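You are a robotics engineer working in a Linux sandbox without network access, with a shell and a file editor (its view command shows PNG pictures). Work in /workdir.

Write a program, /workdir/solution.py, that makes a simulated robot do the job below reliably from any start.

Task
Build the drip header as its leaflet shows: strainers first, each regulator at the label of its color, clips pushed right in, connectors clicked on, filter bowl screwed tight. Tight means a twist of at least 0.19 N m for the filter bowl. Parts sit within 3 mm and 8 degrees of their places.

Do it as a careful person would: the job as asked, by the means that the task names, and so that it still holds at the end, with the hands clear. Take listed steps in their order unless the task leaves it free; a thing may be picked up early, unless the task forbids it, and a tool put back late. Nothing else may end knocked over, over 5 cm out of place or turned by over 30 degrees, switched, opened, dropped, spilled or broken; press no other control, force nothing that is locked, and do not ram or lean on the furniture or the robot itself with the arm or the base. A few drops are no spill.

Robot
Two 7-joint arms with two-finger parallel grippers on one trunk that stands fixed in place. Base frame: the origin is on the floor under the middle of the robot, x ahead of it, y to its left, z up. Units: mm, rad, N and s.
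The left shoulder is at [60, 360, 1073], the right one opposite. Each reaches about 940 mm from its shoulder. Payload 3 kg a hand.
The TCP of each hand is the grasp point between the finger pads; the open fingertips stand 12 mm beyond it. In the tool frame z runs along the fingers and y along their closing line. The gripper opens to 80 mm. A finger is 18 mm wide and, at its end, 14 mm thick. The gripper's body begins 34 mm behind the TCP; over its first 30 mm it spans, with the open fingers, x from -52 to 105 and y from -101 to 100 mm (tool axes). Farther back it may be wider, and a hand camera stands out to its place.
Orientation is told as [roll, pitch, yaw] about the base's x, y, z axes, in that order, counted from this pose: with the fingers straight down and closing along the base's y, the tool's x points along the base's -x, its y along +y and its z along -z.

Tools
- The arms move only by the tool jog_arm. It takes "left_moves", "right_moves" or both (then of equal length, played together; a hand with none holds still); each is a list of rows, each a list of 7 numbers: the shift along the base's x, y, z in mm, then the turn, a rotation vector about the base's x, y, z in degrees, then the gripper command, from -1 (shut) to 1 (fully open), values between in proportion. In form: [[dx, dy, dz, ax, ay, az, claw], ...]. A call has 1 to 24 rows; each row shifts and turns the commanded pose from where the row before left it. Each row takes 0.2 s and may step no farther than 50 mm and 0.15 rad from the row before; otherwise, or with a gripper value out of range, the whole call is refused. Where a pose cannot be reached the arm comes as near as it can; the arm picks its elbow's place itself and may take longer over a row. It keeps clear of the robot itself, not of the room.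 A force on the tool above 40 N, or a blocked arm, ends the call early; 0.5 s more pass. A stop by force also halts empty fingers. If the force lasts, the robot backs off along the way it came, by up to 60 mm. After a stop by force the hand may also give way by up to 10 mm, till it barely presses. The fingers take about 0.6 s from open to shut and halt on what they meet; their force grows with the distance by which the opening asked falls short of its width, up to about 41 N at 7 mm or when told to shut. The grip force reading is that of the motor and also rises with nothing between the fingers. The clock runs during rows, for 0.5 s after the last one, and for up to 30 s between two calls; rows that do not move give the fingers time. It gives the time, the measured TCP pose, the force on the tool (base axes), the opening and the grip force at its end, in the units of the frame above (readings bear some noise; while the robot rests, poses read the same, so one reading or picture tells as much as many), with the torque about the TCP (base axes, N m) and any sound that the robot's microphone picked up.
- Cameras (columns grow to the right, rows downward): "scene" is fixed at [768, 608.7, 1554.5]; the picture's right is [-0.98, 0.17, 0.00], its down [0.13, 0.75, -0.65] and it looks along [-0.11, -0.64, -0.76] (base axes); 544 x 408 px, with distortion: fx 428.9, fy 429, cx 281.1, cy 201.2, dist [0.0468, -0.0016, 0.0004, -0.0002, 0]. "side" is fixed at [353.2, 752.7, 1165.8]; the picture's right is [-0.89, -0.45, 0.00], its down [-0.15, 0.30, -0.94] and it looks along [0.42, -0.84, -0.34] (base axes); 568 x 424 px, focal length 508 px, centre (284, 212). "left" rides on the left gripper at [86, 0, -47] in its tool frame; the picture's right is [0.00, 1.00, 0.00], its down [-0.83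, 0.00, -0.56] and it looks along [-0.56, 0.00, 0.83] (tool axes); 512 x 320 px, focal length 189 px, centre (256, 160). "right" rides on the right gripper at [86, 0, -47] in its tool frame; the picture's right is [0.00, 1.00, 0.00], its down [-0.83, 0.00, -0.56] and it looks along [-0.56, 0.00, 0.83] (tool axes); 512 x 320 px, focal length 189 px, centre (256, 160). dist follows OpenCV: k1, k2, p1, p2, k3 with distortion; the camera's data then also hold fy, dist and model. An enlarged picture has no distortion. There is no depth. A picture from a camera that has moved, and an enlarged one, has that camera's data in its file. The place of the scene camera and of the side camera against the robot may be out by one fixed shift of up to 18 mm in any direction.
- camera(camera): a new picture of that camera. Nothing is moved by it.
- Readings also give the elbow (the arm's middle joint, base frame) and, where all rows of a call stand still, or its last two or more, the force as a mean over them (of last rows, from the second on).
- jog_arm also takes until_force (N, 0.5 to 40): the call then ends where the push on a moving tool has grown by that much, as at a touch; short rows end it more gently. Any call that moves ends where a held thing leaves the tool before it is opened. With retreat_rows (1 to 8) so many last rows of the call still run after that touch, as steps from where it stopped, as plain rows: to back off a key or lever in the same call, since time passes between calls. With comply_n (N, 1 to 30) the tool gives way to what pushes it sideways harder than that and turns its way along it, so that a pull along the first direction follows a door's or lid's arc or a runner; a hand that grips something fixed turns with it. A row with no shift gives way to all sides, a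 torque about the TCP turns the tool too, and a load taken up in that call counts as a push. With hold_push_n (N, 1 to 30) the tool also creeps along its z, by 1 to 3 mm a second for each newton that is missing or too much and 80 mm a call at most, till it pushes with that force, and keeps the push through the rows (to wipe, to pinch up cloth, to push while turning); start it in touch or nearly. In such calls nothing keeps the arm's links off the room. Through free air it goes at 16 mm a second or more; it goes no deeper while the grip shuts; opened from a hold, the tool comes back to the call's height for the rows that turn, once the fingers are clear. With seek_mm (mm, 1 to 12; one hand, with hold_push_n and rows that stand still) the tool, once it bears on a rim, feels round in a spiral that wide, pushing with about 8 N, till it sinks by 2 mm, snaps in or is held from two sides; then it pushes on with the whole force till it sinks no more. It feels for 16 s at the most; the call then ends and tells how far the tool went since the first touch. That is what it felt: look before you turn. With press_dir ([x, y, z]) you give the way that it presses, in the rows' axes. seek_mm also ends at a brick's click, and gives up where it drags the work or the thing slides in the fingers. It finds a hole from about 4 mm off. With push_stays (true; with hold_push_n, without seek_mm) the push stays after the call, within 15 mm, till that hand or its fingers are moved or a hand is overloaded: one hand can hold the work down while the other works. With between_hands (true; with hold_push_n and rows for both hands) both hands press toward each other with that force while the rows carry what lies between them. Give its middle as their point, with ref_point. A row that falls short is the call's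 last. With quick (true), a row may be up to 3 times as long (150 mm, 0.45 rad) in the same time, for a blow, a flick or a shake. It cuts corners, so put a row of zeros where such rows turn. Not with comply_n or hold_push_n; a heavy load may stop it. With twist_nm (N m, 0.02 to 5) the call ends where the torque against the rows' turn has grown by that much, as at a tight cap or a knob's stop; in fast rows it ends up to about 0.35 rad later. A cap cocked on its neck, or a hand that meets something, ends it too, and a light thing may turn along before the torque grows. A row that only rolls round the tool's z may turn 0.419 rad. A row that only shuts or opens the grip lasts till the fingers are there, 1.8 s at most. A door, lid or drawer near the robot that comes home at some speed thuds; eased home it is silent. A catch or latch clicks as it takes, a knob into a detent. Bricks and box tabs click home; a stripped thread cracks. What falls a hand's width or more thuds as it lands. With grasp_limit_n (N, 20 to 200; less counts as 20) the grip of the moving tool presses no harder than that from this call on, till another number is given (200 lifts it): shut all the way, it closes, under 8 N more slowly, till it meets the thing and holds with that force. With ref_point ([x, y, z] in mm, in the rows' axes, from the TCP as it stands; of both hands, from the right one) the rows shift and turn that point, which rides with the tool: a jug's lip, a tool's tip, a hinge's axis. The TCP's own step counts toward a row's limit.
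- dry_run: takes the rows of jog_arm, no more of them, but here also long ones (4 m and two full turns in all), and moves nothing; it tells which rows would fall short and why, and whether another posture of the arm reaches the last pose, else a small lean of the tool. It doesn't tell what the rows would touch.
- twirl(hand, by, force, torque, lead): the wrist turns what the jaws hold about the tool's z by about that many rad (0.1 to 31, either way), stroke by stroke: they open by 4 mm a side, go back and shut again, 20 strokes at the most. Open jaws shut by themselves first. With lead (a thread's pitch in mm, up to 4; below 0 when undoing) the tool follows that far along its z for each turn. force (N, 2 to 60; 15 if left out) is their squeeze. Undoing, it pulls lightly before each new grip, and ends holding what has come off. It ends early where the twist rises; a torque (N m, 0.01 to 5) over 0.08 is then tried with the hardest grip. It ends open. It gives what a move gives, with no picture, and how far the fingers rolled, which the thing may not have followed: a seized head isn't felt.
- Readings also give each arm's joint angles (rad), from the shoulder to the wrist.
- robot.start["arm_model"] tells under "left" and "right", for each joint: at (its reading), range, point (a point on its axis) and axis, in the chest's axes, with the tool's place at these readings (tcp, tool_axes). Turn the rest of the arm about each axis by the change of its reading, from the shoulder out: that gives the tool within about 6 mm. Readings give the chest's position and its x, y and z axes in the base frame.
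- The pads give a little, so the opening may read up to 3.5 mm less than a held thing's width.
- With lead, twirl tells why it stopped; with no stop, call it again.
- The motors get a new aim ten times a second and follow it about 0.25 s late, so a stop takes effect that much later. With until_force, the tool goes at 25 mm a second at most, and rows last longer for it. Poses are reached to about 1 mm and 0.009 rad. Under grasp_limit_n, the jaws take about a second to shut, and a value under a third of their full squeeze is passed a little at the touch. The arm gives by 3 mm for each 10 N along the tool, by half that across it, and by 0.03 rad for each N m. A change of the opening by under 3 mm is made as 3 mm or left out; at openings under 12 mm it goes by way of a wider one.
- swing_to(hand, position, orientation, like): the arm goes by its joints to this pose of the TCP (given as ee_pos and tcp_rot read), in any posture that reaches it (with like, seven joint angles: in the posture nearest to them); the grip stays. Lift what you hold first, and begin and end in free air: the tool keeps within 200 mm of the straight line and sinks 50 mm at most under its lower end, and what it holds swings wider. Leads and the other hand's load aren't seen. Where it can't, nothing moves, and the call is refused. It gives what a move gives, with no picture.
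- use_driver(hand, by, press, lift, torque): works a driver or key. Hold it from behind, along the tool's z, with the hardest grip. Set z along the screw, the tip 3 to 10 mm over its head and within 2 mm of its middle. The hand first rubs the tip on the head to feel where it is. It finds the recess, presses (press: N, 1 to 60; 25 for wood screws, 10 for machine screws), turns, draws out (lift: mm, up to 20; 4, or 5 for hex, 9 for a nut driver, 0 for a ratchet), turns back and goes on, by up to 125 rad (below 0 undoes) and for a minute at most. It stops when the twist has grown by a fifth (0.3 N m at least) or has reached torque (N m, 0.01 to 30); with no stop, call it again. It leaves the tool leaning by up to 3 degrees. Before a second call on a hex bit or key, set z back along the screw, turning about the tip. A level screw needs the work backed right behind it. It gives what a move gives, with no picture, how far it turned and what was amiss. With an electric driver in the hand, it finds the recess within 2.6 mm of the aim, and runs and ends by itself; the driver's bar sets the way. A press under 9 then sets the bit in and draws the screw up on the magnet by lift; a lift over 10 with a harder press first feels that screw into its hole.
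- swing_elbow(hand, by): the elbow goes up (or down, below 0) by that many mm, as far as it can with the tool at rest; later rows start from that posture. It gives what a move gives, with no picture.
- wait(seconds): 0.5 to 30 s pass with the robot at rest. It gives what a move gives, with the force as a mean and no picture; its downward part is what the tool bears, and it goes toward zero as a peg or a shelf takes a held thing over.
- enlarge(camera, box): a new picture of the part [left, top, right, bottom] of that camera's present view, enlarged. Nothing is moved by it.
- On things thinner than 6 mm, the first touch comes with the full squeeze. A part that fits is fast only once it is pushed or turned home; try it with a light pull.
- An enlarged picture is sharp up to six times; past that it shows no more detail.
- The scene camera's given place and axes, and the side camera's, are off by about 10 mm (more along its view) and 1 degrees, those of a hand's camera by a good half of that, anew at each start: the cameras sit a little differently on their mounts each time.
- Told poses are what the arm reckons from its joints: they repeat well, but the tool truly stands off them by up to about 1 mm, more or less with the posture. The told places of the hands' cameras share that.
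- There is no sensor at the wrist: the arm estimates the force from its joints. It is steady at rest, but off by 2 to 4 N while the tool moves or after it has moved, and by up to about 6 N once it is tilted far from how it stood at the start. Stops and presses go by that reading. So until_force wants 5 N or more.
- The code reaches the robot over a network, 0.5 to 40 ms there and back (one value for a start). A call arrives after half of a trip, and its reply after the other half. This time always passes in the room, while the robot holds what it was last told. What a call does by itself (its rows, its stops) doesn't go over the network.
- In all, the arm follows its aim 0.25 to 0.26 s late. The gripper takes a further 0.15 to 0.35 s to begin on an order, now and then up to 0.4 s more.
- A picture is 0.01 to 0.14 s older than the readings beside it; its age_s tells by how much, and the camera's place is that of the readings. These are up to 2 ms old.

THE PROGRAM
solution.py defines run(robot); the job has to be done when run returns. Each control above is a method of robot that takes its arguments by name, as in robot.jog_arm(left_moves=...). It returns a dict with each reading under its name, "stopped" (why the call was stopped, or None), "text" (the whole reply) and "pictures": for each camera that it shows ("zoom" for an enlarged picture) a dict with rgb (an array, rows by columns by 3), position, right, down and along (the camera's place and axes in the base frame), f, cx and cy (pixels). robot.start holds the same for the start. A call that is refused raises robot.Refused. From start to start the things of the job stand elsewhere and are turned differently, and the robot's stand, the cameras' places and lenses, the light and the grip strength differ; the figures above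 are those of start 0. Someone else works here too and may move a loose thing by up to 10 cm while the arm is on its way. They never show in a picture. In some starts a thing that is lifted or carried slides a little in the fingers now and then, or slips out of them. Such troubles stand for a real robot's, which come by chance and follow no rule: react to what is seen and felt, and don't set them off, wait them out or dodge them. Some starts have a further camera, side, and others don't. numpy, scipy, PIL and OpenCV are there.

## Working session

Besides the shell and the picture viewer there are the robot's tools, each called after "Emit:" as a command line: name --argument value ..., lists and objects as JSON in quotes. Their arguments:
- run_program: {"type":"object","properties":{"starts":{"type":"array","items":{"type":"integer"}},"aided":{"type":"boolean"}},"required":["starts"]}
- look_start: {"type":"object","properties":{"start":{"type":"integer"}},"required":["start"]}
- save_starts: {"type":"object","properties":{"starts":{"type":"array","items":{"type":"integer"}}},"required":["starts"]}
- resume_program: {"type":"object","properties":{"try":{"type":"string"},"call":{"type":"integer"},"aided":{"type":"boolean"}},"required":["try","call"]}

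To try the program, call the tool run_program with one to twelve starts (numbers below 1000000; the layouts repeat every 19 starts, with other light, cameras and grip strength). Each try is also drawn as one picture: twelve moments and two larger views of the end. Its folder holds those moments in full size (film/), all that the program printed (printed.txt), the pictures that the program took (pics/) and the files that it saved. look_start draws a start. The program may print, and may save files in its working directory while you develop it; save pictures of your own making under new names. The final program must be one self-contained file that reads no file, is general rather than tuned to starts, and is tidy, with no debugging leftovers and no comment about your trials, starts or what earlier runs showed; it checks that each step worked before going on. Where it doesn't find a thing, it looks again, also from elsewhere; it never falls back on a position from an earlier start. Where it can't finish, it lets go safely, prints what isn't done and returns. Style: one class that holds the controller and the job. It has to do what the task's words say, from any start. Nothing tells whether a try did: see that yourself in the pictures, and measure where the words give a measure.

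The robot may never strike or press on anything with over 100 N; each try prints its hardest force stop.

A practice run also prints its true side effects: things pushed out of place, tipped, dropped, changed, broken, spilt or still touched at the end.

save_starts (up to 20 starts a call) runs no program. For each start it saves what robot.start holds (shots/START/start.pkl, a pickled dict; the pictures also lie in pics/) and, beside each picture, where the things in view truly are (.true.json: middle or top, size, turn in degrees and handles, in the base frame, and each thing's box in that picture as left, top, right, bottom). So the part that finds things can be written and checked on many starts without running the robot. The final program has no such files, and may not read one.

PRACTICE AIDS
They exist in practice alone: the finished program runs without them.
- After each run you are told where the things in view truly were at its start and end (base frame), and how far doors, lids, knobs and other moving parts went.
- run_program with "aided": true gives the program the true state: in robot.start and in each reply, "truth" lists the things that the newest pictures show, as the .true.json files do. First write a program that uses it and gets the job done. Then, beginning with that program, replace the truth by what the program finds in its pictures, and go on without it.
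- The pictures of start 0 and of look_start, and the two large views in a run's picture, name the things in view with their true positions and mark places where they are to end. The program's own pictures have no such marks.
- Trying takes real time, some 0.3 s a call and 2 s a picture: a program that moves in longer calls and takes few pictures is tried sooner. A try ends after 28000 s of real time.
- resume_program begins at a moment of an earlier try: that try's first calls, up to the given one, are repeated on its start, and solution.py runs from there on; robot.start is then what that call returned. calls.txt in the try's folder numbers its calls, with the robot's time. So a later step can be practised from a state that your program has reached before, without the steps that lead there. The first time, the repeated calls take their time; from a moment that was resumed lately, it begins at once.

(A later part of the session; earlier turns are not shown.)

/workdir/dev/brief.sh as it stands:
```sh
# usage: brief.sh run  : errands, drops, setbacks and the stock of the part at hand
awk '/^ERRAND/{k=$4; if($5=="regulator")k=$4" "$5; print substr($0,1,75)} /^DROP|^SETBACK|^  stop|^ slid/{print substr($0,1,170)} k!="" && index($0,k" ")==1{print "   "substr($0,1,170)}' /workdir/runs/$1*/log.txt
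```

Emit:
run_program --starts '[21,22,23,25,30,35,37,50]'

```text
start 21: the program ran to its end; ended at 1266 s after 629 calls; force stops 0; side effects: none; picture: runs/029_start21/film.png
truly, at the start (base frame, mm): mesh strainer middle [661.0, 253.0, 769.0], turned 113.0 degrees; green flow regulator middle [881.0, -188.0, 777.0], turned 70.0 degrees; locking clip middle [669.0, 175.0, 749.0], turned -45.0 degrees; mesh strainer middle [573.0, 259.0, 769.0], turned -92.0 degrees; red flow regulator middle [716.0, -111.0, 777.0], turned 164.0 degrees; locking clip middle [571.0, 199.0, 749.0], turned -6.0 degrees; mesh strainer middle [670.0, 430.0, 769.0], turned -8.0 degrees; yellow flow regulator middle [787.0, -168.0, 781.0], turned -90.0 degrees; locking clip middle [648.0, 64.0, 749.0], turned -96.0 degrees; mesh strainer middle [645.0, 552.0, 769.0], turned 107.0 degrees; blue flow regulator middle [833.0, -281.0, 777.0], turned 171.0 degrees; locking clip middle [636.0, -9.0, 749.0], turned 77.0 degrees; filter screen middle [584.0, 371.0, 770.0], turned -116.0 degrees; hose connector middle [645.0, -92.0, 753.0], turned -120.0 degrees; hose connector middle [604.0, -170.0, 753.0], turned 157.0 degrees; hose connector middle [661.0, -238.0, 753.0], turned 16.0 degrees
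truly, at the end (base frame, mm): mesh strainer middle [775.0, -49.0, 813.0], turned -88.0 degrees; green flow regulator middle [774.0, 145.0, 840.0], turned 57.0 degrees; locking clip middle [762.0, -51.0, 825.0], turned -89.0 degrees; mesh strainer middle [775.0, 15.0, 813.0], turned -117.0 degrees; red flow regulator middle [774.0, 80.0, 840.0], turned 168.0 degrees; locking clip middle [762.0, 15.0, 825.0], turned -89.0 degrees; mesh strainer middle [776.0, 145.0, 813.0], turned 148.0 degrees; yellow flow regulator middle [774.0, 15.0, 840.0], turned 1.0 degrees; locking clip middle [763.0, 80.0, 825.0], turned -91.0 degrees; mesh strainer middle [776.0, 80.0, 813.0], turned -114.0 degrees; blue flow regulator middle [775.0, -50.0, 840.0], turned -166.0 degrees; locking clip middle [763.0, 145.0, 825.0], turned -91.0 degrees; filter screen middle [776.0, 235.0, 838.0], turned 49.0 degrees; hose connector middle [775.0, -50.0, 881.0], turned 89.0 degrees; hose connector middle [774.0, 145.0, 881.0], turned 101.0 degrees; hose connector middle [775.0, 80.0, 881.0], turned 91.0 degrees
Setback: the left arm was stopped: stopped in row 5 (left hand): the held thing left the tool; the commanded pose is now the measured one
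The drip header is built.

start 22: the program ran to its end; ended at 1131 s after 559 calls; force stops 0; side effects: none; picture: runs/029_start22/film.png
truly, at the start (base frame, mm): mesh strainer middle [559.0, -2.0, 769.0], turned 85.0 degrees; green flow regulator middle [830.0, -415.0, 777.0], turned 43.0 degrees; locking clip middle [642.0, 52.0, 749.0], turned 106.0 degrees; mesh strainer middle [612.0, 115.0, 769.0], turned -74.0 degrees; red flow regulator middle [723.0, -368.0, 781.0], turned -90.0 degrees; locking clip middle [614.0, -72.0, 749.0], turned 16.0 degrees; mesh strainer middle [661.0, 130.0, 769.0], turned 36.0 degrees; yellow flow regulator middle [786.0, -326.0, 777.0], turned 54.0 degrees; locking clip middle [643.0, -144.0, 749.0], turned -79.0 degrees; mesh strainer middle [689.0, 214.0, 769.0], turned -107.0 degrees; blue flow regulator middle [723.0, -432.0, 781.0], turned -90.0 degrees; locking clip middle [595.0, -198.0, 749.0], turned -104.0 degrees; filter screen middle [679.0, -50.0, 770.0], turned -3.0 degrees; hose connector middle [681.0, -253.0, 753.0], turned 7.0 degrees; hose connector middle [648.0, -343.0, 753.0], turned 107.0 degrees; hose connector middle [581.0, -370.0, 753.0], turned -131.0 degrees
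truly, at the end (base frame, mm): mesh strainer middle [776.0, -250.0, 813.0], turned -120.0 degrees; green flow regulator middle [775.0, -55.0, 840.0], turned 81.0 degrees; locking clip middle [763.0, -185.0, 825.0], turned -90.0 degrees; mesh strainer middle [775.0, -120.0, 813.0], turned 98.0 degrees; red flow regulator middle [775.0, -120.0, 840.0], turned 130.0 degrees; locking clip middle [762.0, -120.0, 825.0], turned -91.0 degrees; mesh strainer middle [775.0, -55.0, 813.0], turned -158.0 degrees; yellow flow regulator middle [775.0, -184.0, 840.0], turned -67.0 degrees; locking clip middle [763.0, -250.0, 825.0], turned -89.0 degrees; mesh strainer middle [775.0, -185.0, 813.0], turned -137.0 degrees; blue flow regulator middle [775.0, -249.0, 840.0], turned 178.0 degrees; locking clip middle [762.0, -55.0, 825.0], turned -88.0 degrees; filter screen middle [775.0, 35.0, 838.0], turned 7.0 degrees; hose connector middle [775.0, -249.0, 881.0], turned -159.0 degrees; hose connector middle [775.0, -55.0, 881.0], turned 79.0 degrees; hose connector middle [775.0, -120.0, 881.0], turned 87.0 degrees
The drip header is built.

start 23: the program ran to its end; ended at 1777 s after 789 calls; force stops 0; side effects: none; picture: runs/029_start23/film.png
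truly, at the start (base frame, mm): mesh strainer middle [692.0, 186.0, 769.0], turned -60.0 degrees; green flow regulator middle [802.0, -534.0, 777.0], turned -48.0 degrees; locking clip middle [659.0, 39.0, 749.0], turned 134.0 degrees; mesh strainer middle [659.0, 105.0, 769.0], turned 164.0 degrees; red flow regulator middle [705.0, -322.0, 777.0], turned 153.0 degrees; locking clip middle [592.0, -51.0, 749.0], turned 169.0 degrees; mesh strainer middle [574.0, 115.0, 769.0], turned -70.0 degrees; yellow flow regulator middle [763.0, -326.0, 777.0], turned 111.0 degrees; locking clip middle [662.0, -112.0, 749.0], turned -16.0 degrees; mesh strainer middle [650.0, 268.0, 769.0], turned -118.0 degrees; blue flow regulator middle [601.0, -526.0, 777.0], turned 104.0 degrees; locking clip middle [669.0, -199.0, 749.0], turned -6.0 degrees; filter screen middle [804.0, 308.0, 770.0], turned 122.0 degrees; hose connector middle [589.0, -217.0, 753.0], turned 96.0 degrees; hose connector middle [625.0, -291.0, 753.0], turned -21.0 degrees; hose connector middle [603.0, -435.0, 753.0], turned -178.0 degrees
truly, at the end (base frame, mm): mesh strainer middle [775.0, -120.0, 813.0], turned -75.0 degrees; green flow regulator middle [775.0, -55.0, 840.0], turned -15.0 degrees; locking clip middle [763.0, -55.0, 825.0], turned -91.0 degrees; mesh strainer middle [775.0, -250.0, 813.0], turned 138.0 degrees; red flow regulator middle [776.0, -120.0, 840.0], turned 34.0 degrees; locking clip middle [763.0, -250.0, 825.0], turned -90.0 degrees; mesh strainer middle [775.0, -54.0, 813.0], turned 109.0 degrees; yellow flow regulator middle [775.0, -185.0, 840.0], turned 8.0 degrees; locking clip middle [185.0, 49.0, 55.0], turned -173.0 degrees; mesh strainer middle [775.0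, -185.0, 813.0], turned -156.0 degrees; blue flow regulator middle [776.0, -250.0, 840.0], turned -44.0 degrees; locking clip middle [763.0, -121.0, 825.0], turned -90.0 degrees; filter screen middle [804.0, 308.0, 770.0], turned 122.0 degrees; hose connector middle [589.0, -217.0, 753.0], turned 96.0 degrees; hose connector middle [625.0, -291.0, 753.0], turned -21.0 degrees; hose connector middle [603.0, -435.0, 753.0], turned -178.0 degrees
Setback: the right arm was stopped: stopped in row 5 (right hand): the held thing left the tool; the commanded pose is now the measured one
Setback: no clip was found that can be taken to its place
Setback: the clip is not where it was
Setback: the clip is not where it was
Setback: no clip was found that can be taken to its place
Setback: no clip was found that can be taken to its place
Setback: no clip was found that can be taken to its place
Setback: no clip was found that can be taken to its place
Setback: no clip was found that can be taken to its place
Setback: no clip was found that can be taken to its place
Setback: the clip is not where it was
Setback: no clip was found that can be taken to its place
Setback: the clip is not where it was
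Setback: the clip is not where it was
Setback: no clip was found that can be taken to its place
Setback: the clip is not where it was
Not done, as the work does not get on. Still to mount: clip, connector, connector, connector, connector, screen, bowl. The bowl is not screwed tight.

start 25: the program ran to its end; ended at 2663 s after 1189 calls; force stops 0; side effects: none; picture: runs/029_start25/film.png
truly, at the start (base frame, mm): mesh strainer middle [608.0, 152.0, 769.0], turned -108.0 degrees; green flow regulator middle [871.0, -425.0, 777.0], turned -10.0 degrees; locking clip middle [659.0, 80.0, 749.0], turned -110.0 degrees; mesh strainer middle [675.0, 201.0, 769.0], turned -93.0 degrees; red flow regulator middle [735.0, -263.0, 767.0], turned 144.0 degrees; locking clip middle [645.0, 12.0, 749.0], turned -149.0 degrees; mesh strainer middle [751.0, 182.0, 769.0], turned 159.0 degrees; yellow flow regulator middle [825.0, -340.0, 777.0], turned -47.0 degrees; locking clip middle [682.0, -77.0, 749.0], turned 170.0 degrees; mesh strainer middle [613.0, 246.0, 769.0], turned 148.0 degrees; blue flow regulator middle [769.0, -483.0, 754.0], turned -176.0 degrees; locking clip middle [617.0, -147.0, 749.0], turned -93.0 degrees; filter screen middle [930.0, 279.0, 770.0], turned -176.0 degrees; hose connector middle [585.0, -248.0, 753.0], turned 63.0 degrees; hose connector middle [681.0, -286.0, 753.0], turned 22.0 degrees; hose connector middle [640.0, -383.0, 753.0], turned -82.0 degrees
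truly, at the end (base frame, mm): mesh strainer middle [775.0, -6.0, 813.0], turned -129.0 degrees; green flow regulator middle [776.0, -5.0, 840.0], turned 32.0 degrees; locking clip middle [763.0, -4.0, 825.0], turned -92.0 degrees; mesh strainer middle [775.0, -70.0, 813.0], turned 71.0 degrees; red flow regulator middle [776.0, -70.0, 840.0], turned 78.0 degrees; locking clip middle [763.0, -200.0, 825.0], turned -90.0 degrees; mesh strainer middle [775.0, -201.0, 813.0], turned -98.0 degrees; yellow flow regulator middle [775.0, -135.0, 840.0], turned -24.0 degrees; locking clip middle [763.0, -70.0, 825.0], turned -90.0 degrees; mesh strainer middle [775.0, -135.0, 813.0], turned 0.0 degrees; blue flow regulator middle [775.0, -200.0, 840.0], turned -137.0 degrees; locking clip middle [762.0, -136.0, 825.0], turned -90.0 degrees; filter screen middle [774.0, 85.0, 838.0], turned 163.0 degrees; hose connector middle [776.0, -5.0, 881.0], turned 89.0 degrees; hose connector middle [776.0, -70.0, 881.0], turned -160.0 degrees; hose connector middle [775.0, -200.0, 881.0], turned -170.0 degrees
Setback: the right arm was stopped: stopped in row 9 (right hand): the held thing left the tool; the commanded pose is now the measured one
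Setback: something is in the way of the strainer
Setback: something is in the way of the strainer
Setback: something is in the way of the strainer
Setback: something is in the way of the strainer
Setback: something is in the way of the strainer
Setback: something is in the way of the strainer
Setback: something is in the way of the strainer
Setback: something is in the way of the strainer
Setback: the strainer does not go into its place
Setback: the right arm fell short
Setback: the right arm was stopped: stopped in row 5 (right hand): the held thing left the tool; the commanded pose is now the measured one
Setback: the clip does not go into its place
The drip header is built.

start 30: the program ran to its end; ended at 1173 s after 573 calls; force stops 0; side effects: none; picture: runs/029_start30/film.png
truly, at the start (base frame, mm): mesh strainer middle [640.0, 7.0, 769.0], turned 75.0 degrees; green flow regulator middle [874.0, -320.0, 777.0], turned -34.0 degrees; locking clip middle [697.0, 135.0, 749.0], turned 171.0 degrees; mesh strainer middle [722.0, 218.0, 769.0], turned -118.0 degrees; red flow regulator middle [773.0, -268.0, 781.0], turned -90.0 degrees; locking clip middle [711.0, 74.0, 749.0], turned -96.0 degrees; mesh strainer middle [722.0, 342.0, 769.0], turned 162.0 degrees; yellow flow regulator middle [837.0, -210.0, 777.0], turned -148.0 degrees; locking clip middle [717.0, -7.0, 749.0], turned 7.0 degrees; mesh strainer middle [672.0, 251.0, 769.0], turned 5.0 degrees; blue flow regulator middle [848.0, -421.0, 777.0], turned -176.0 degrees; locking clip middle [691.0, -165.0, 749.0], turned -96.0 degrees; filter screen middle [626.0, 241.0, 770.0], turned 88.0 degrees; hose connector middle [604.0, -136.0, 753.0], turned -114.0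 degrees; hose connector middle [713.0, -242.0, 762.0], turned -92.0 degrees; hose connector middle [629.0, -236.0, 753.0], turned 14.0 degrees
truly, at the end (base frame, mm): mesh strainer middle [825.0, 45.0, 813.0], turned -154.0 degrees; green flow regulator middle [825.0, 45.0, 840.0], turned -14.0 degrees; locking clip middle [812.0, -85.0, 825.0], turned -90.0 degrees; mesh strainer middle [825.0, -85.0, 813.0], turned -14.0 degrees; red flow regulator middle [825.0, -21.0, 840.0], turned -62.0 degrees; locking clip middle [813.0, -151.0, 825.0], turned -89.0 degrees; mesh strainer middle [825.0, -20.0, 813.0], turned -4.0 degrees; yellow flow regulator middle [825.0, -85.0, 840.0], turned 145.0 degrees; locking clip middle [813.0, 45.0, 825.0], turned -90.0 degrees; mesh strainer middle [825.0, -150.0, 813.0], turned -27.0 degrees; blue flow regulator middle [825.0, -150.0, 840.0], turned -157.0 degrees; locking clip middle [813.0, -20.0, 825.0], turned -90.0 degrees; filter screen middle [825.0, 134.0, 838.0], turned -86.0 degrees; hose connector middle [825.0, -150.0, 881.0], turned 179.0 degrees; hose connector middle [825.0, -21.0, 881.0], turned 166.0 degrees; hose connector middle [825.0, 45.0, 881.0], turned 102.0 degrees
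The drip header is built.

start 35: the program ran to its end; ended at 1225 s after 593 calls; force stops 0; side effects: none; picture: runs/029_start35/film.png
truly, at the start (base frame, mm): mesh strainer middle [641.0, 159.0, 769.0], turned 35.0 degrees; green flow regulator middle [820.0, -331.0, 777.0], turned -20.0 degrees; locking clip middle [592.0, 64.0, 749.0], turned -94.0 degrees; mesh strainer middle [645.0, 264.0, 769.0], turned 2.0 degrees; red flow regulator middle [649.0, -229.0, 754.0], turned -108.0 degrees; locking clip middle [676.0, 68.0, 749.0], turned -159.0 degrees; mesh strainer middle [753.0, 316.0, 769.0], turned 165.0 degrees; yellow flow regulator middle [787.0, -268.0, 781.0], turned -90.0 degrees; locking clip middle [646.0, -37.0, 749.0], turned -94.0 degrees; mesh strainer middle [626.0, 335.0, 769.0], turned 150.0 degrees; blue flow regulator middle [662.0, -411.0, 777.0], turned 114.0 degrees; locking clip middle [660.0, -101.0, 749.0], turned -47.0 degrees; filter screen middle [702.0, 355.0, 770.0], turned 10.0 degrees; hose connector middle [646.0, -172.0, 753.0], turned 169.0 degrees; hose connector middle [581.0, -223.0, 753.0], turned -70.0 degrees; hose connector middle [634.0, -288.0, 753.0], turned -74.0 degrees
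truly, at the end (base frame, mm): mesh strainer middle [775.0, -85.0, 813.0], turned -152.0 degrees; green flow regulator middle [775.0, 45.0, 840.0], turned -109.0 degrees; locking clip middle [763.0, 45.0, 825.0], turned -90.0 degrees; mesh strainer middle [775.0, 45.0, 813.0], turned -13.0 degrees; red flow regulator middle [775.0, -20.0, 840.0], turned -8.0 degrees; locking clip middle [763.0, -150.0, 825.0], turned -90.0 degrees; mesh strainer middle [775.0, -150.0, 813.0], turned -94.0 degrees; yellow flow regulator middle [774.0, -85.0, 840.0], turned -81.0 degrees; locking clip middle [762.0, -20.0, 825.0], turned -90.0 degrees; mesh strainer middle [776.0, -20.0, 813.0], turned -57.0 degrees; blue flow regulator middle [775.0, -150.0, 840.0], turned -54.0 degrees; locking clip middle [763.0, -85.0, 825.0], turned -90.0 degrees; filter screen middle [774.0, 135.0, 838.0], turned 159.0 degrees; hose connector middle [775.0, -150.0, 881.0], turned 81.0 degrees; hose connector middle [775.0, -20.0, 881.0], turned 62.0 degrees; hose connector middle [775.0, 45.0, 881.0], turned 78.0 degrees
The drip header is built.

start 37: the program ran to its end; ended at 2394 s after 1143 calls; force stops 0; side effects: none; picture: runs/029_start37/film.png
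truly, at the start (base frame, mm): mesh strainer middle [618.0, 127.0, 769.0], turned 78.0 degrees; green flow regulator middle [899.0, -380.0, 777.0], turned -123.0 degrees; locking clip middle [631.0, 58.0, 749.0], turned 71.0 degrees; mesh strainer middle [667.0, 114.0, 769.0], turned 20.0 degrees; red flow regulator middle [723.0, -368.0, 781.0], turned -90.0 degrees; locking clip middle [661.0, -39.0, 749.0], turned -68.0 degrees; mesh strainer middle [684.0, 171.0, 769.0], turned 158.0 degrees; yellow flow regulator middle [802.0, -315.0, 777.0], turned -167.0 degrees; locking clip middle [623.0, -122.0, 749.0], turned -135.0 degrees; mesh strainer middle [644.0, 285.0, 769.0], turned -133.0 degrees; blue flow regulator middle [723.0, -432.0, 781.0], turned -90.0 degrees; locking clip middle [637.0, -196.0, 749.0], turned 81.0 degrees; filter screen middle [633.0, 197.0, 770.0], turned -44.0 degrees; hose connector middle [666.0, -305.0, 753.0], turned -140.0 degrees; hose connector middle [593.0, -366.0, 753.0], turned -30.0 degrees; hose connector middle [662.0, -472.0, 753.0], turned 95.0 degrees
truly, at the end (base frame, mm): mesh strainer middle [775.0, -55.0, 813.0], turned -107.0 degrees; green flow regulator middle [775.0, -55.0, 840.0], turned -97.0 degrees; locking clip middle [762.0, -120.0, 825.0], turned -89.0 degrees; mesh strainer middle [776.0, -120.0, 813.0], turned 6.0 degrees; red flow regulator middle [776.0, -120.0, 840.0], turned 56.0 degrees; locking clip middle [763.0, -55.0, 825.0], turned -89.0 degrees; mesh strainer middle [775.0, -184.0, 813.0], turned 131.0 degrees; yellow flow regulator middle [775.0, -185.0, 840.0], turned 116.0 degrees; locking clip middle [763.0, -249.0, 825.0], turned -90.0 degrees; mesh strainer middle [775.0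, -250.0, 813.0], turned -171.0 degrees; blue flow regulator middle [775.0, -250.0, 840.0], turned 144.0 degrees; locking clip middle [763.0, -185.0, 825.0], turned -90.0 degrees; filter screen middle [775.0, 34.0, 838.0], turned 137.0 degrees; hose connector middle [775.0, -250.0, 881.0], turned -160.0 degrees; hose connector middle [776.0, -120.0, 881.0], turned -159.0 degrees; hose connector middle [775.0, -55.0, 881.0], turned 80.0 degrees
Setback: the clip is not where it was
Setback: the clip does not go into its place
Setback: the left arm fell short
Setback: the left arm fell short
Setback: the left arm fell short
Setback: the left arm fell short
Setback: the left arm fell short
Setback: the left arm fell short
Setback: the left arm fell short
Setback: the left arm fell short
Setback: the left arm fell short
Setback: the left arm fell short
Setback: the left arm fell short
Setback: the left arm fell short
Setback: the left arm fell short
Setback: the left arm fell short
Setback: the left arm fell short
Not done, as the work does not get on. Still to mount: bowl. The bowl is not screwed tight.

start 50: the program ran to its end; ended at 1575 s after 805 calls; force stops 0; side effects: none; picture: runs/029_start50/film.png
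truly, at the start (base frame, mm): mesh strainer middle [630.0, 278.0, 769.0], turned -111.0 degrees; green flow regulator middle [872.0, -181.0, 777.0], turned -103.0 degrees; locking clip middle [673.0, 250.0, 749.0], turned 175.0 degrees; mesh strainer middle [735.0, 280.0, 769.0], turned -89.0 degrees; red flow regulator middle [773.0, -118.0, 781.0], turned -90.0 degrees; locking clip middle [700.0, 167.0, 749.0], turned -99.0 degrees; mesh strainer middle [827.0, 470.0, 769.0], turned -77.0 degrees; yellow flow regulator middle [773.0, -72.0, 754.0], turned -108.0 degrees; locking clip middle [706.0, 115.0, 749.0], turned 89.0 degrees; mesh strainer middle [634.0, 411.0, 769.0], turned 50.0 degrees; blue flow regulator middle [799.0, -322.0, 777.0], turned 150.0 degrees; locking clip middle [719.0, 43.0, 749.0], turned 6.0 degrees; filter screen middle [716.0, 345.0, 770.0], turned -178.0 degrees; hose connector middle [647.0, 66.0, 753.0], turned -78.0 degrees; hose connector middle [722.0, -55.0, 753.0], turned 173.0 degrees; hose connector middle [673.0, -134.0, 753.0], turned 90.0 degrees
truly, at the end (base frame, mm): mesh strainer middle [824.0, 0.0, 813.0], turned -138.0 degrees; green flow regulator middle [825.0, 195.0, 840.0], turned -56.0 degrees; locking clip middle [812.0, 1.0, 825.0], turned -91.0 degrees; mesh strainer middle [825.0, 196.0, 813.0], turned 171.0 degrees; red flow regulator middle [825.0, 130.0, 840.0], turned -75.0 degrees; locking clip middle [812.0, 195.0, 825.0], turned -90.0 degrees; mesh strainer middle [825.0, 65.0, 813.0], turned -23.0 degrees; yellow flow regulator middle [825.0, 65.0, 840.0], turned 22.0 degrees; locking clip middle [813.0, 66.0, 825.0], turned -91.0 degrees; mesh strainer middle [825.0, 130.0, 813.0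], turned -146.0 degrees; blue flow regulator middle [826.0, 0.0, 840.0], turned 171.0 degrees; locking clip middle [812.0, 130.0, 825.0], turned -90.0 degrees; filter screen middle [824.0, 285.0, 838.0], turned 45.0 degrees; hose connector middle [825.0, 65.0, 881.0], turned 129.0 degrees; hose connector middle [826.0, 0.0, 881.0], turned -175.0 degrees; hose connector middle [825.0, 130.0, 881.0], turned 135.0 degrees
Setback: the clip does not go into its place
Setback: the left arm was stopped: stopped in row 5 (left hand): the held thing left the tool; the commanded pose is now the measured one
The drip header is built.
```

```bash
cd /workdir; for r in 50 37 25; do echo == $r; n=$(grep -n "clip does not go" runs/029_start$r/log.txt | cut -d: -f1); sed -n "$((n-46)),$((n))p" runs/029_start$r/log.txt | grep -v " grip\| base" | cut -c1-170; done
```

```text
== 50
 pushed -0.04 [-1.1 -0.8  1.3] []
 seated -0.2:0.45/0.97 5.0:0.10/0.48 10.3:0.12/0.44 13.5:-0.11/0.44 [ 0.18 -0.07 -0.62] [-0.01 -0.01  0.  ]
ERRAND 651.9 insert clip left 2.83 -195.0 11.6 [674.61 272.01 757.6 ] [-0.03 -0.34 -0.94] [ 0.34  0.   -0.94]
 hover [0.4  0.49 0.28] [0. 0. 0.] 0.77 0.96
 hover [0.25 0.95 0.72] [0.01 0.01 0.  ] 0.82 0.96
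 held [3.12 0.2  0.06] [-0.19  4.31  0.13] 0.85
 eased 35.37 [-0.8 -0.8  1.4]
 held [ 0.57  0.06 -0.26] [-0.11  0.06  0.03] 0.9
 eased 34.65 [-0.8 -1.3  2. ]
 held [-0.27 -0.03  0.12] [-0.01 -0.14 -0.03] 0.87
 eased 34.25 [-2.  -1.7  1.1]
 held [ 0.06  0.04 -0.02] [-0.1   0.    0.03] 0.87
 eased 35.41 [-1.  -1.8  1.4]
 held [ 0.   -0.01  0.01] [ 0.04  0.07 -0.09] 0.89
 eased 35.62 [-1.1 -1.8  2.6]
 held [-0.08  0.02  0.03] [-0.   -0.02 -0.03] 0.89
 eased 36.04 [-0.8 -1.   1. ]
 held [ 0.03  0.01 -0.02] [ 0.03 -0.06 -0.05] 0.89
 eased 34.76 [-2.  -0.2  1.8]
 held [ 0.27  0.01 -0.1 ] [ 0.03  0.14 -0.04] 0.89
 eased 35.05 [-1.1 -2.   1.9]
 held [-0.04 -0.01  0.03] [ 0.   -0.02 -0.04] 0.87
 eased 35.66 [-1.8 -1.7  0.2]
 held [ 0.01  0.03 -0.03] [-0.02 -0.03 -0.02] 0.89
 eased 36.86 [-0.9 -0.1  1.6]
SETBACK 731.6 the clip does not go into its place
== 37
 held [ 0.09  0.02 -0.13] [-0.12  0.16 -0.06] 0.88
 eased 10.58 [-0.5 -2.   2.2]
 pushed 8.58 [-2.7 -3.4  1.2] []
 pushed 8.34 [-3. -3.  1.] []
 held [ 0.21  0.13 -0.12] [-0.21  0.42  0.1 ] 0.91
 eased 11.36 [0.7 0.7 0.4]
 pushed 8.79 [0.6 0.3 0.1] []
 pushed 8.49 [-0.5  0.5  0.2] []
 held [ 0.13 -0.28 -0.13] [ 0.43  0.01 -0.28] 0.92
 eased 8.93 [ 1.7 -4.  -0.8]
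 pushed 8.23 [-2.  -2.7 -1.5] []
 pushed 7.33 [-1.7 -2.8 -1.5] []
 held [ 0.12  0.35 -0.07] [-0.76  1.21  0.36] 0.93
 eased 25.81 [-1.6  0.4  1.5]
 held [ 0.04 -0.06 -0.05] [ 0.18 -0.08  0.  ] 0.92
 eased 11.79 [-1.8 -0.9  2.3]
 pushed 11.33 [-2.4 -2.3  2.2] []
 pushed 10.73 [-1.7 -3.8 -0.9] []
 held [-0.44 -0.02  0.38] [-0.01 -0.82  0.02] 0.89
 eased 11.65 [0.1 0.2 1.2]
 pushed 10.79 [ 0.1 -0.4  0.5] []
 pushed 10.29 [-0.4 -0.2  0.2] []
 held [ 0.7  -0.04 -0.44] [ 0.06  0.98 -0.07] 0.88
 eased 21.43 [-2.1 -0.9  2.4]
 pushed 21.52 [-4.3 -0.3  4.3] []
 pushed 21.43 [-5.2  1.   5.2] []
 held [ 0.13 -0.47 -0.2 ] [ 0.85 -0.72 -0.53] 0.87
 eased 21.61 [-0.8 -1.7  1. ]
 pushed 21.21 [-1.5 -2.6  0.1] []
 pushed 20.55 [-2.2 -2.   0.1] []
SETBACK 768.6 the clip does not go into its place
== 25
 pushed 11.03 [-1.5  0.9 -0.5] []
 pushed 10.67 [-1.5  0.8 -1.6] []
 held [-0.15  0.03  0.16] [-0.24  0.01  0.14] 0.95
 eased 12.45 [-2.3  0.5  0.1]
 pushed 11.35 [-0.8 -1.2 -0.8] []
 pushed 10.95 [-2.6  0.5 -1. ] []
 held [ 0.03  0.06 -0.01] [-0.11  0.02  0.11] 0.93
 eased 12.96 [-1.3  1.9  0. ]
 pushed 12.01 [-2.5  2.  -1.4] []
 pushed 11.73 [-3.2  2.  -2.5] []
 held [-0.2  -0.28 -0.  ] [ 0.57 -0.05 -0.39] 0.9
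 eased 12.33 [-1.  -2.4  0. ]
 pushed 11.97 [-1.2 -2.2 -1.4] []
 pushed 11.69 [-1.2 -1.6 -1.2] []
 held [-0.23  0.46  0.22] [-0.96 -0.14  0.47] 0.89
 eased 14.11 [-0.4  2.4 -0.5]
 pushed 13.31 [-2.3  2.5 -0.3] []
 pushed 12.45 [-2.7  3.3 -0.9] []
 held [-0.21 -0.63 -0.02] [ 0.64 -0.11 -0.78] 0.89
 eased 14.43 [-3.5  0.5 -3.7]
 pushed 13.16 [-3.2  1.  -4.4] []
 pushed 12.77 [-3.8  1.4 -4.6] []
 held [-1.08  0.32  0.64] [-0.55 -4.22  0.09] 0.88
 eased 11.35 [-2.2  0.9  0.2]
 pushed 8.45 [-2.4 -1.1 -0.5] []
 pushed 8.05 [-1.4 -1.4 -0.6] []
 held [ 0.17  0.25 -0.11] [-0.37  1.2   0.24] 0.9
 eased 25.82 [-2.8  1.2  0.5]
 held [-0.07 -0.25  0.04] [-0.07  0.31 -0.26] 0.86
 eased 26.03 [-2.3  0.7 -0.1]
SETBACK 1967.7 the clip does not go into its place
```

```bash
cd /workdir && tail -32 runs/029_start37/log.txt | cut -c1-170; echo; sh dev/brief.sh 029_start23 | sed -n 8,22p; echo;  sh dev/brief.sh 029_start25 | head -50 | cut -c1-140
```

```text
ERRAND 1621.5 set_down bowl left 7.6 [648.62 132.98 765.35] 51.5 [884.37 180.06 765.35] [ 0.4  -0.58 -0.71] [ 0.35  0.61 -0.71]
SETBACK 1640.9 the left arm fell short
bowl 1 [900. 157. 766.] 0.00 0.48/0.69
ERRAND 1701.8 set_down bowl left 7.6 [648.62 132.98 765.35] 51.5 [884.27 179.65 765.35] [ 0.4  -0.59 -0.71] [ 0.35  0.61 -0.71]
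SETBACK 1722.8 the left arm fell short
bowl 1 [900. 157. 766.] 0.00 0.53/0.60
ERRAND 1784.0 set_down bowl left 7.6 [648.62 132.98 765.35] 51.5 [884.27 180.06 765.35] [ 0.4  -0.58 -0.71] [ 0.35  0.61 -0.71]
SETBACK 1802.5 the left arm fell short
bowl 1 [900. 157. 766.] 0.00 0.49/0.71
ERRAND 1865.2 set_down bowl left 7.59 [648.62 132.98 765.35] 51.5 [883.82 180.3  765.35] [ 0.4  -0.58 -0.71] [ 0.35  0.61 -0.71]
 hover [1.17 0.08 0.79] [0.02 0.01 0.  ] 0.58 0.93
SETBACK 1885.3 the left arm fell short
bowl 1 [900. 157. 765.] 0.00 0.48/0.68
ERRAND 1948.6 set_down bowl left 7.61 [648.62 132.98 765.35] 51.5 [884.84 179.81 765.35] [ 0.4  -0.58 -0.71] [ 0.35  0.61 -0.71]
SETBACK 1966.6 the left arm fell short
bowl 1 [901. 157. 765.] 0.00 0.53/0.64
ERRAND 2029.8 set_down bowl left 7.61 [648.62 132.98 765.35] 51.5 [884.92 179.95 765.35] [ 0.4  -0.58 -0.71] [ 0.35  0.61 -0.71]
 hover [-0.27  0.58  0.75] [0.02 0.02 0.  ] 0.58 0.97
SETBACK 2051.2 the left arm fell short
bowl 1 [899. 157. 766.] 0.00 0.51/0.70
ERRAND 2111.5 set_down bowl left 7.59 [648.62 132.98 765.35] 51.5 [883.79 179.91 765.35] [ 0.4  -0.58 -0.71] [ 0.35  0.61 -0.71]
 hover [0.6  0.79 0.9 ] [0.03 0.02 0.  ] 0.6 0.98
SETBACK 2134.5 the left arm fell short
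bowl 1 [900. 156. 766.] 0.00 0.47/0.67
ERRAND 2195.5 set_down bowl left 7.6 [648.62 132.98 765.35] 51.5 [884.23 179.3  765.35] [ 0.4  -0.59 -0.71] [ 0.35  0.61 -0.71]
SETBACK 2217.0 the left arm fell short
bowl 1 [900. 157. 766.] 0.00 0.48/0.62
ERRAND 2279.5 set_down bowl left 7.61 [648.62 132.98 765.35] 51.5 [884.72 179.57 765.35] [ 0.4  -0.58 -0.71] [ 0.35  0.61 -0.71]
SETBACK 2304.2 the left arm fell short
bowl 1 [900. 157. 766.] 0.00 0.51/0.74
ERRAND 2365.0 set_down bowl left 7.6 [648.62 132.98 765.35] 51.5 [884.12 180.25 765.35] [ 0.4  -0.58 -0.71] [ 0.35  0.61 -0.71]
SETBACK 2385.8 the left arm fell short

ERRAND 453.3 insert blue regulator right 0.02 -195.0 26 [ 604.93 -528.46  7
ERRAND 501.4 insert clip right 1.13 -195.0 11.6 [596.14 -29.22 756.5 ] [-0.
ERRAND 541.6 insert clip right 1.68 0.0 11.6 [ 655.22 -132.38  756.5 ] [ 0.
  stop 566.3 stopped in row 5 (right hand): the held thing left the tool; the commanded pose is now the measured one
SETBACK 566.3 the right arm was stopped: stopped in row 5 (right hand): the held thing left the tool; the commanded pose is now the measured one
   clip 3 [659.  39. 749.] 1.00 0.81/0.73 [ 670. -199.  749.] 1.00 0.74/0.66 [ 884. -258.  752.] -0.12 0.45/0.47
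ERRAND 640.0 insert clip right 2.84 0.0 11.6 [674.53  54.21 756.5 ] [ 0.  0
ERRAND 689.8 set_down clip right 8.39 [630.   109.85 739.7 ] 23 [ 668.51 -2
ERRAND 717.5 insert clip left 0.39 -65.0 11.6 [630.56  88.43 756.91] [-0.  
SETBACK 760.7 no clip was found that can be taken to its place
   clip 1 [ 883. -258.  755.] -0.01 0.40/0.41
ERRAND 820.6 drag clip right 70.22 [ 874.11 -282.12  753.8 ] 80 [ 885.47 -2
SETBACK 833.8 the clip is not where it was
   clip 1 [ 885. -255.  747.] 0.21 0.49/0.35
ERRAND 891.8 drag clip right 60.4 [ 827.13 -303.49  764.24] 80 [ 880.5  -29

ERRAND 114.6 insert strainer right 0.02 0.0 6.8 [612.93 246.56 795.22] [ 0.
  stop 163.0 stopped in row 9 (right hand): the held thing left the tool; the commanded pose is now the measured one
SETBACK 163.0 the right arm was stopped: stopped in row 9 (right hand): the held thing left the tool; the commanded pose is now the measured
   strainer 4 [752. 183. 770.] 1.00 0.71/0.70 [608. 152. 769.] 1.00 0.63/0.74 [675. 202. 770.] 1.00 0.65/0.72 [685.  36. 750.] 0.00 0.70/0.3
ERRAND 228.0 insert strainer right 0.02 0.0 6.8 [608.32 152.45 795.22] [ 0.
ERRAND 289.2 insert strainer left 0.02 -65.0 6.8 [675.48 201.59 795.22] [-0
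ERRAND 334.8 insert strainer right 1.59 -195.0 6.8 [751.98 183.22 795.22] [
ERRAND 381.9 set_down strainer left 6.99 [695.48 324.84 750.12] 6.8 [659.15
SETBACK 403.9 something is in the way of the strainer
   strainer 1 [687.  35. 750.] 0.00 0.72/0.42
ERRAND 460.2 set_down strainer left 6.99 [695.48 324.84 750.12] 6.8 [661.2 
SETBACK 508.9 something is in the way of the strainer
   strainer 1 [685.  35. 750.] 0.00 0.73/0.30
ERRAND 561.5 set_down strainer left 6.99 [695.48 324.84 750.12] 6.8 [659.34
SETBACK 603.8 something is in the way of the strainer
   strainer 1 [684.  36. 751.] 0.00 0.72/0.38
ERRAND 657.3 set_down strainer left 6.99 [695.48 324.84 750.12] 6.8 [658.99
SETBACK 702.5 something is in the way of the strainer
   strainer 1 [686.  35. 750.] 0.00 0.71/0.41
ERRAND 756.0 set_down strainer left 6.99 [695.48 324.84 750.12] 6.8 [660.97
SETBACK 799.3 something is in the way of the strainer
   strainer 1 [685.  36. 750.] 0.00 0.74/0.36
ERRAND 852.0 set_down strainer left 6.99 [695.48 324.84 750.12] 6.8 [659.26
SETBACK 893.9 something is in the way of the strainer
   strainer 1 [684.  36. 750.] 0.00 0.72/0.38
ERRAND 947.3 set_down strainer left 6.99 [695.48 324.84 750.12] 6.8 [659.01
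SETBACK 993.1 something is in the way of the strainer
   strainer 1 [687.  35. 750.] 0.00 0.74/0.45
ERRAND 1046.7 set_down strainer left 6.99 [695.48 324.84 750.12] 6.8 [661.1
SETBACK 1095.5 something is in the way of the strainer
   strainer 1 [684.  36. 750.] 0.00 0.73/0.36
ERRAND 1148.6 insert strainer right 8.34 -130.0 6.8 [658.48  41.02 757.12] 
SETBACK 1297.1 the strainer does not go into its place
SETBACK 1368.6 the right arm fell short
   strainer 1 [623. -59. 751.] 0.00 0.56/0.58
ERRAND 1434.3 insert strainer right 5.25 -130.0 6.8 [645.43 -46.92 757.12] 
ERRAND 1494.2 insert green regulator right 0.07 0.0 26 [ 867.91 -423.77  78
ERRAND 1535.8 insert red regulator right 3.74 -65.0 26 [ 735.45 -255.31  77
ERRAND 1577.4 insert yellow regulator right 0.02 -130.0 26 [ 821.75 -340.14
ERRAND 1619.4 insert blue regulator right 1.21 -195.0 26 [ 768.84 -492.59  
  stop 1644.7 stopped in row 5 (right hand): the held thing left the tool; the commanded pose is now the measured one
SETBACK 1644.7 the right arm was stopped: stopped in row 5 (right hand): the held thing left the tool; the commanded pose is now the measure
   blue regulator 1 [ 886. -535.  755.] 0.00 0.69/0.62
ERRAND 1711.3 insert blue regulator right 0.86 -195.0 26 [ 879.91 -528.8   
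ERRAND 1772.9 insert clip right 1.14 -195.0 11.6 [627.37  28.77 757.02] [ 0
ERRAND 1812.3 insert clip left 0.67 -130.0 11.6 [ 595.58 -145.54  757.02] [
SETBACK 1967.7 the clip does not go into its place
   clip 3 [590. -50. 749.] 1.00 0.81/0.89 [683. -77. 748.] 1.00 0.86/0.84 [660.  81. 749.] 1.00 0.82/0.85
ERRAND 2044.4 insert clip left 0.41 -130.0 11.6 [578.89 -68.95 757.02] [ 0.
ERRAND 2107.3 insert clip right 0.37 0.0 11.6 [638.91  88.21 757.02] [ 0.54
```

```bash
cd /workdir && grep -A8 "^ERRAND 541.6" runs/029_start23/log.txt | cut -c1-200; awk '$2>540 && $2<575' runs/029_start23/calls.txt; ls runs/029_start23/film; python3 dev/callof.py 029_start23 | head -12; cat dev/callof.py
```

```text
ERRAND 541.6 insert clip right 1.68 0.0 11.6 [ 655.22 -132.38  756.5 ] [ 0.1   0.33 -0.94] [ 0.34 -0.   -0.94]
 hover [ 0.63 -0.13  0.05] [0.01 0.01 0.  ] 0.81 0.97
 hover [ 0.7  -0.09 -0.07] [0.01 0.01 0.  ] 0.89 0.98
 grip 11.3 45.1
  stop 566.3 stopped in row 5 (right hand): the held thing left the tool; the commanded pose is now the measured one
SETBACK 566.3 the right arm was stopped: stopped in row 5 (right hand): the held thing left the tool; the commanded pose is now the measured one
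 seated 0.2:-0.48/0.29 4.8:-0.58/0.12 10.9:-0.62/0.17 13.8:-0.70/0.21 [-0.16 -0.13 -0.26] [ 0.    0.   -0.02]
connector 4 [ 650. -400.  752.] 0.00 0.71/0.70 [ 626. -291.  752.] 0.00 0.74/0.68 [ 604. -434.  754.] 0.00 0.71/0.65 [ 590. -216.  753.] 0.00 0.69/0.61
bowl 1 [812. 197. 765.] 0.00 0.64/0.69
262 540.1 s jog_arm
263 541.6 s jog_arm
264 541.6 s enlarge
265 544.2 s jog_arm
266 549.5 s jog_arm
267 552.8 s jog_arm
268 553.8 s jog_arm
269 553.8 s enlarge
270 555.1 s jog_arm
271 555.1 s enlarge
272 556.4 s jog_arm
273 561.6 s jog_arm
274 563.3 s jog_arm
275 564.8 s jog_arm
276 566.3 s jog_arm
277 567.6 s jog_arm
278 569.5 s jog_arm
279 571.0 s jog_arm
00_0s.png
01_45s.png
02_87s.png
03_178s.png
04_262s.png
05_414s.png
06_580s.png
07_858s.png
08_1007s.png
09_1252s.png
10_1482s.png
11_1777s.png
state0116.pkl call 58 strainer 18 | state0181.pkl call 79 strainer 17 | state0232.pkl call 104 strainer 16 | state0280.pkl call 128 strainer 15 | state0316.pkl call 148 green regulator 14 | state0353.pkl call 166 red regulator 13 | state0403.pkl call 191 red regulator 12 | state0453.pkl call 216 blue regulator 11 | state0501.pkl call 242 clip 10 | state0541.pkl call 264 clip 9 | state0640.pkl call 311 clip 9 | state0689.pkl call 334 clip 8 | state0717.pkl call 353 clip 8 | state0760.pkl call 376 clip 7 | state0820.pkl call 405 clip 7 | state0891.pkl call 437 clip 7 | state0963.pkl call 466 clip 7 | state1031.pkl call 495 clip 7 | state1097.pkl call 522 clip 7 | state1170.pkl call 551 clip 7 | state1235.pkl call 579 clip 7 | state1304.pkl call 606 clip 7 | state1379.pkl call 635 clip 7 | state1461.pkl call 668 clip 7 | state1534.pkl call 697 clip 7 | state1608.pkl call 727 clip 7 | state1682.pkl call 757 clip 7 | state1752.pkl call 786 clip 7 | import sys,pickle,glob,os
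run=sys.argv[1]
calls=[l.split() for l in open(f'/workdir/runs/{run}/calls.txt') if l[0].isdigit()]
for f in sorted(glob.glob(f'/workdir/runs/{run}/state*.pkl')):
    s=pickle.load(open(f,'rb')); c=[int(c[0]) for c in calls if float(c[1])<=s['time']+0.06]
    print(os.path.basename(f),'call',c[-1],s['places'][0].name if s['places'] else '-',len(s['places']),end=' | ')
```

```bash
cd /workdir && for r in 37 25; do n=$(grep -n "clip does not go" runs/029_start$r/log.txt | cut -d: -f1); m=$(head -$n runs/029_start$r/log.txt | grep -n "^ERRAND" | tail -1 | cut -d: -f1); sed -n "$m,$((m+16))p" runs/029_start$r/log.txt | cut -c1-170; done; grep -A7 "^ERRAND 381.9\|^ERRAND 460.2" runs/029_start25/log.txt | cut -c1-200;  grep -A60 "^ERRAND 1148.6" runs/029_start25/log.txt | grep -v "grip\|base" | cut -c1-200 | head -36
```

```text
ERRAND 616.3 insert clip left 0.72 0.0 11.6 [640.47 -46.02 758.39] [ 0.66  0.26 -0.71] [ 0.71  0.   -0.71]
 hover [-0.13 -1.3  -0.69] [-0.02 -0.01  0.  ] 0.83 0.94
 hover [ 0.   -1.17 -1.68] [-0.03 -0.02  0.01] 0.87 0.91
 grip 11.2 38.0
 grip 11.2 38.1
 held [-1.01 -0.95  0.5 ] [ 0.45  4.28 -0.4 ] 0.88
 base [-0.09  0.49  0.66] 0.86
 eased 11.26 [-2.2 -2.1  0. ]
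 pushed 8.96 [-1.6 -2.  -0.2] []
 pushed 8.58 [-2.9 -0.7  0.9] []
 grip 11.2 38.1
 held [ 0.23  0.24 -0.04] [-0.44  0.64  0.24] 0.93
 base [-0.04  0.07  0.37] 0.89
 eased 10.57 [ 0.2 -1.9  0.4]
 pushed 10.25 [-1.9 -0.7  1.1] []
 pushed 9.85 [-2.8  0.   0.6] []
 grip 11.2 37.8
ERRAND 1812.3 insert clip left 0.67 -130.0 11.6 [ 595.58 -145.54  757.02] [ 0.71 -0.04 -0.71] [ 0.71  0.   -0.71]
 hover [-0.28 -0.08  0.06] [-0.02 -0.01  0.01] 0.81 0.94
 hover [-0.25  0.02 -0.  ] [-0.03 -0.02  0.01] 0.86 0.94
 grip 11.2 36.2
 grip 11.2 36.2
 held [-3.78  0.19  2.5 ] [ 0.13  0.43 -0.04] 0.9
 base [-0.57  0.21  0.35] 0.82
 eased 12.17 [-2.  -0.1 -0.6]
 pushed 10.34 [-2.2  0.4 -0.5] []
 pushed 9.82 [-3.4  0.3 -0.7] []
 grip 11.2 36.6
 held [-0.26  0.08  0.16] [ 0.21 -0.27 -0.02] 0.9
 base [-0.69  0.38  0.19] 0.89
 eased 11.66 [-1.2  1.7 -0.5]
 pushed 11.03 [-1.5  0.9 -0.5] []
 pushed 10.67 [-1.5  0.8 -1.6] []
 grip 11.2 36.1
ERRAND 381.9 set_down strainer left 6.99 [695.48 324.84 750.12] 6.8 [659.15  40.74 757.12] [ 0.  0. -1.] [ 0. -0. -1.]
 hover [-12.25   2.83  -1.85] [0.   0.02 0.  ] 0.51 0.95
 hover [-13.21   2.92  -0.55] [ 0.    0.03 -0.  ] 0.54 0.92
SETBACK 403.9 something is in the way of the strainer
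green regulator 1 [ 871. -425.  777.] 1.00 0.73/0.73
red regulator 1 [ 736. -262.  767.] 0.40 0.79/0.69
yellow regulator 1 [ 825. -340.  777.] 1.00 0.66/0.68
blue regulator 1 [ 769. -484.  753.] 0.00 0.81/0.64
--
ERRAND 460.2 set_down strainer left 6.99 [695.48 324.84 750.12] 6.8 [661.2   40.59 757.12] [ 0.  0. -1.] [ 0. -0. -1.]
 hover [-14.05   3.15  -1.77] [0.   0.01 0.01] 0.52 0.94
 hover [-14.74   3.5   -0.78] [0.   0.02 0.01] 0.53 0.93
SETBACK 508.9 something is in the way of the strainer
green regulator 1 [ 871. -425.  778.] 1.00 0.68/0.76
red regulator 1 [ 736. -263.  767.] 0.38 0.81/0.70
yellow regulator 1 [ 825. -340.  778.] 1.00 0.63/0.71
blue regulator 1 [ 769. -483.  754.] 0.00 0.82/0.70
ERRAND 1148.6 insert strainer right 8.34 -130.0 6.8 [658.48  41.02 757.12] [ 0.41 -0.08 -0.91] [ 0.78 -0.45 -0.42]
 hover [ 1.77 -0.91 -0.19] [ 0.    0.01 -0.  ] 0.64 0.7
 hover [ 1.66 -0.98  0.54] [ 0.    0.01 -0.  ] 0.64 0.7
 held [ 2.18  0.35 -4.19] [ 0.05 -2.   -0.08] 0.44
 eased 29.76 [-1.1  2.   2.3]
 held [-13.66  -0.19   0.01] [-0.09  3.05  0.21] 0.62
 eased 13.38 [0.3 4.3 3.5]
 held [-2.25  0.01 -0.76] [-0.06 -0.16  0.13] 0.7
 eased 15.85 [-0.9  1.6  3.3]
 held [ 0.11 -0.17 -0.04] [-0.24  1.64  0.55] 0.72
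 eased 15.99 [-0.6  1.7  4.3]
 held [-0.59  0.04 -0.81] [-0.07 -3.93  0.13] 0.62
 eased 41.11 [-3.4  5.5  5. ]
 held [-0.94 -0.07  1.76] [ 0.07 -0.57 -0.16] 0.64
 eased 43.98 [-0.1  3.   3.3]
 held [ 0.17  0.04 -0.49] [ 0.04 -0.6  -0.07] 0.61
 eased 40.34 [-0.3 -1.3  1.8]
 held [ 0.31  0.02 -0.46] [ 0.1  -0.59 -0.19] 0.64
 eased 16.54 [ 0.5 -0.7  3.2]
 held [-0.21  0.12  0.42] [-0.15 -0.47  0.29] 0.65
 eased 40.27 [-3.3  3.8  1.4]
 held [-0.01 -0.17  0.02] [ 0.09  0.45 -0.12] 0.67
 eased 43.99 [-0.8  4.8  2.2]
SETBACK 1297.1 the strainer does not go into its place
 seated 1.3:-0.03/0.25 4.2:0.02/0.47 7.9:0.02/0.32 15.0:0.11/0.13 [-0.62 -0.52  1.28] [-0.01  0.01 -0.  ]
SETBACK 1368.6 the right arm fell short
 seated -2.2:-0.22/0.56 4.6:0.03/0.47 8.4:0.11/0.32 15.0:0.17/0.14 [-0.67  0.22 -2.22] [ 0.01  0.   -0.  ]
green regulator 1 [ 871. -425.  776.] 1.00 0.73/0.72
red regulator 1 [ 736. -262.  767.] 0.40 0.80/0.69
yellow regulator 1 [ 825. -340.  777.] 1.00 0.66/0.70
blue regulator 1 [ 769. -484.  753.] 0.00 0.81/0.64
connector 4 [ 669. -527.  753.] 0.00 0.64/0.71 [ 641. -383.  752.] 0.00 0.65/0.68 [ 585. -248.  753.] 0.00 0.68/0.61 [ 681. -285.  752.] 0.00 0.63/0.57
bowl 1 [771. 262. 766.] 0.00 0.72/0.76
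screen 1 [930. 280. 770.] 1.00 0.72/0.81
clip 4 [631.   7. 749.] 1.00 0.90/0.85 [ 617. -147.  749.] 1.00 0.85/0.86 [683. -77. 749.] 1.00 0.86/0.84 [660.  81. 749.] 1.00 0.78/0.85
strainer 1 [623. -59. 751.] 0.00 0.56/0.58
```

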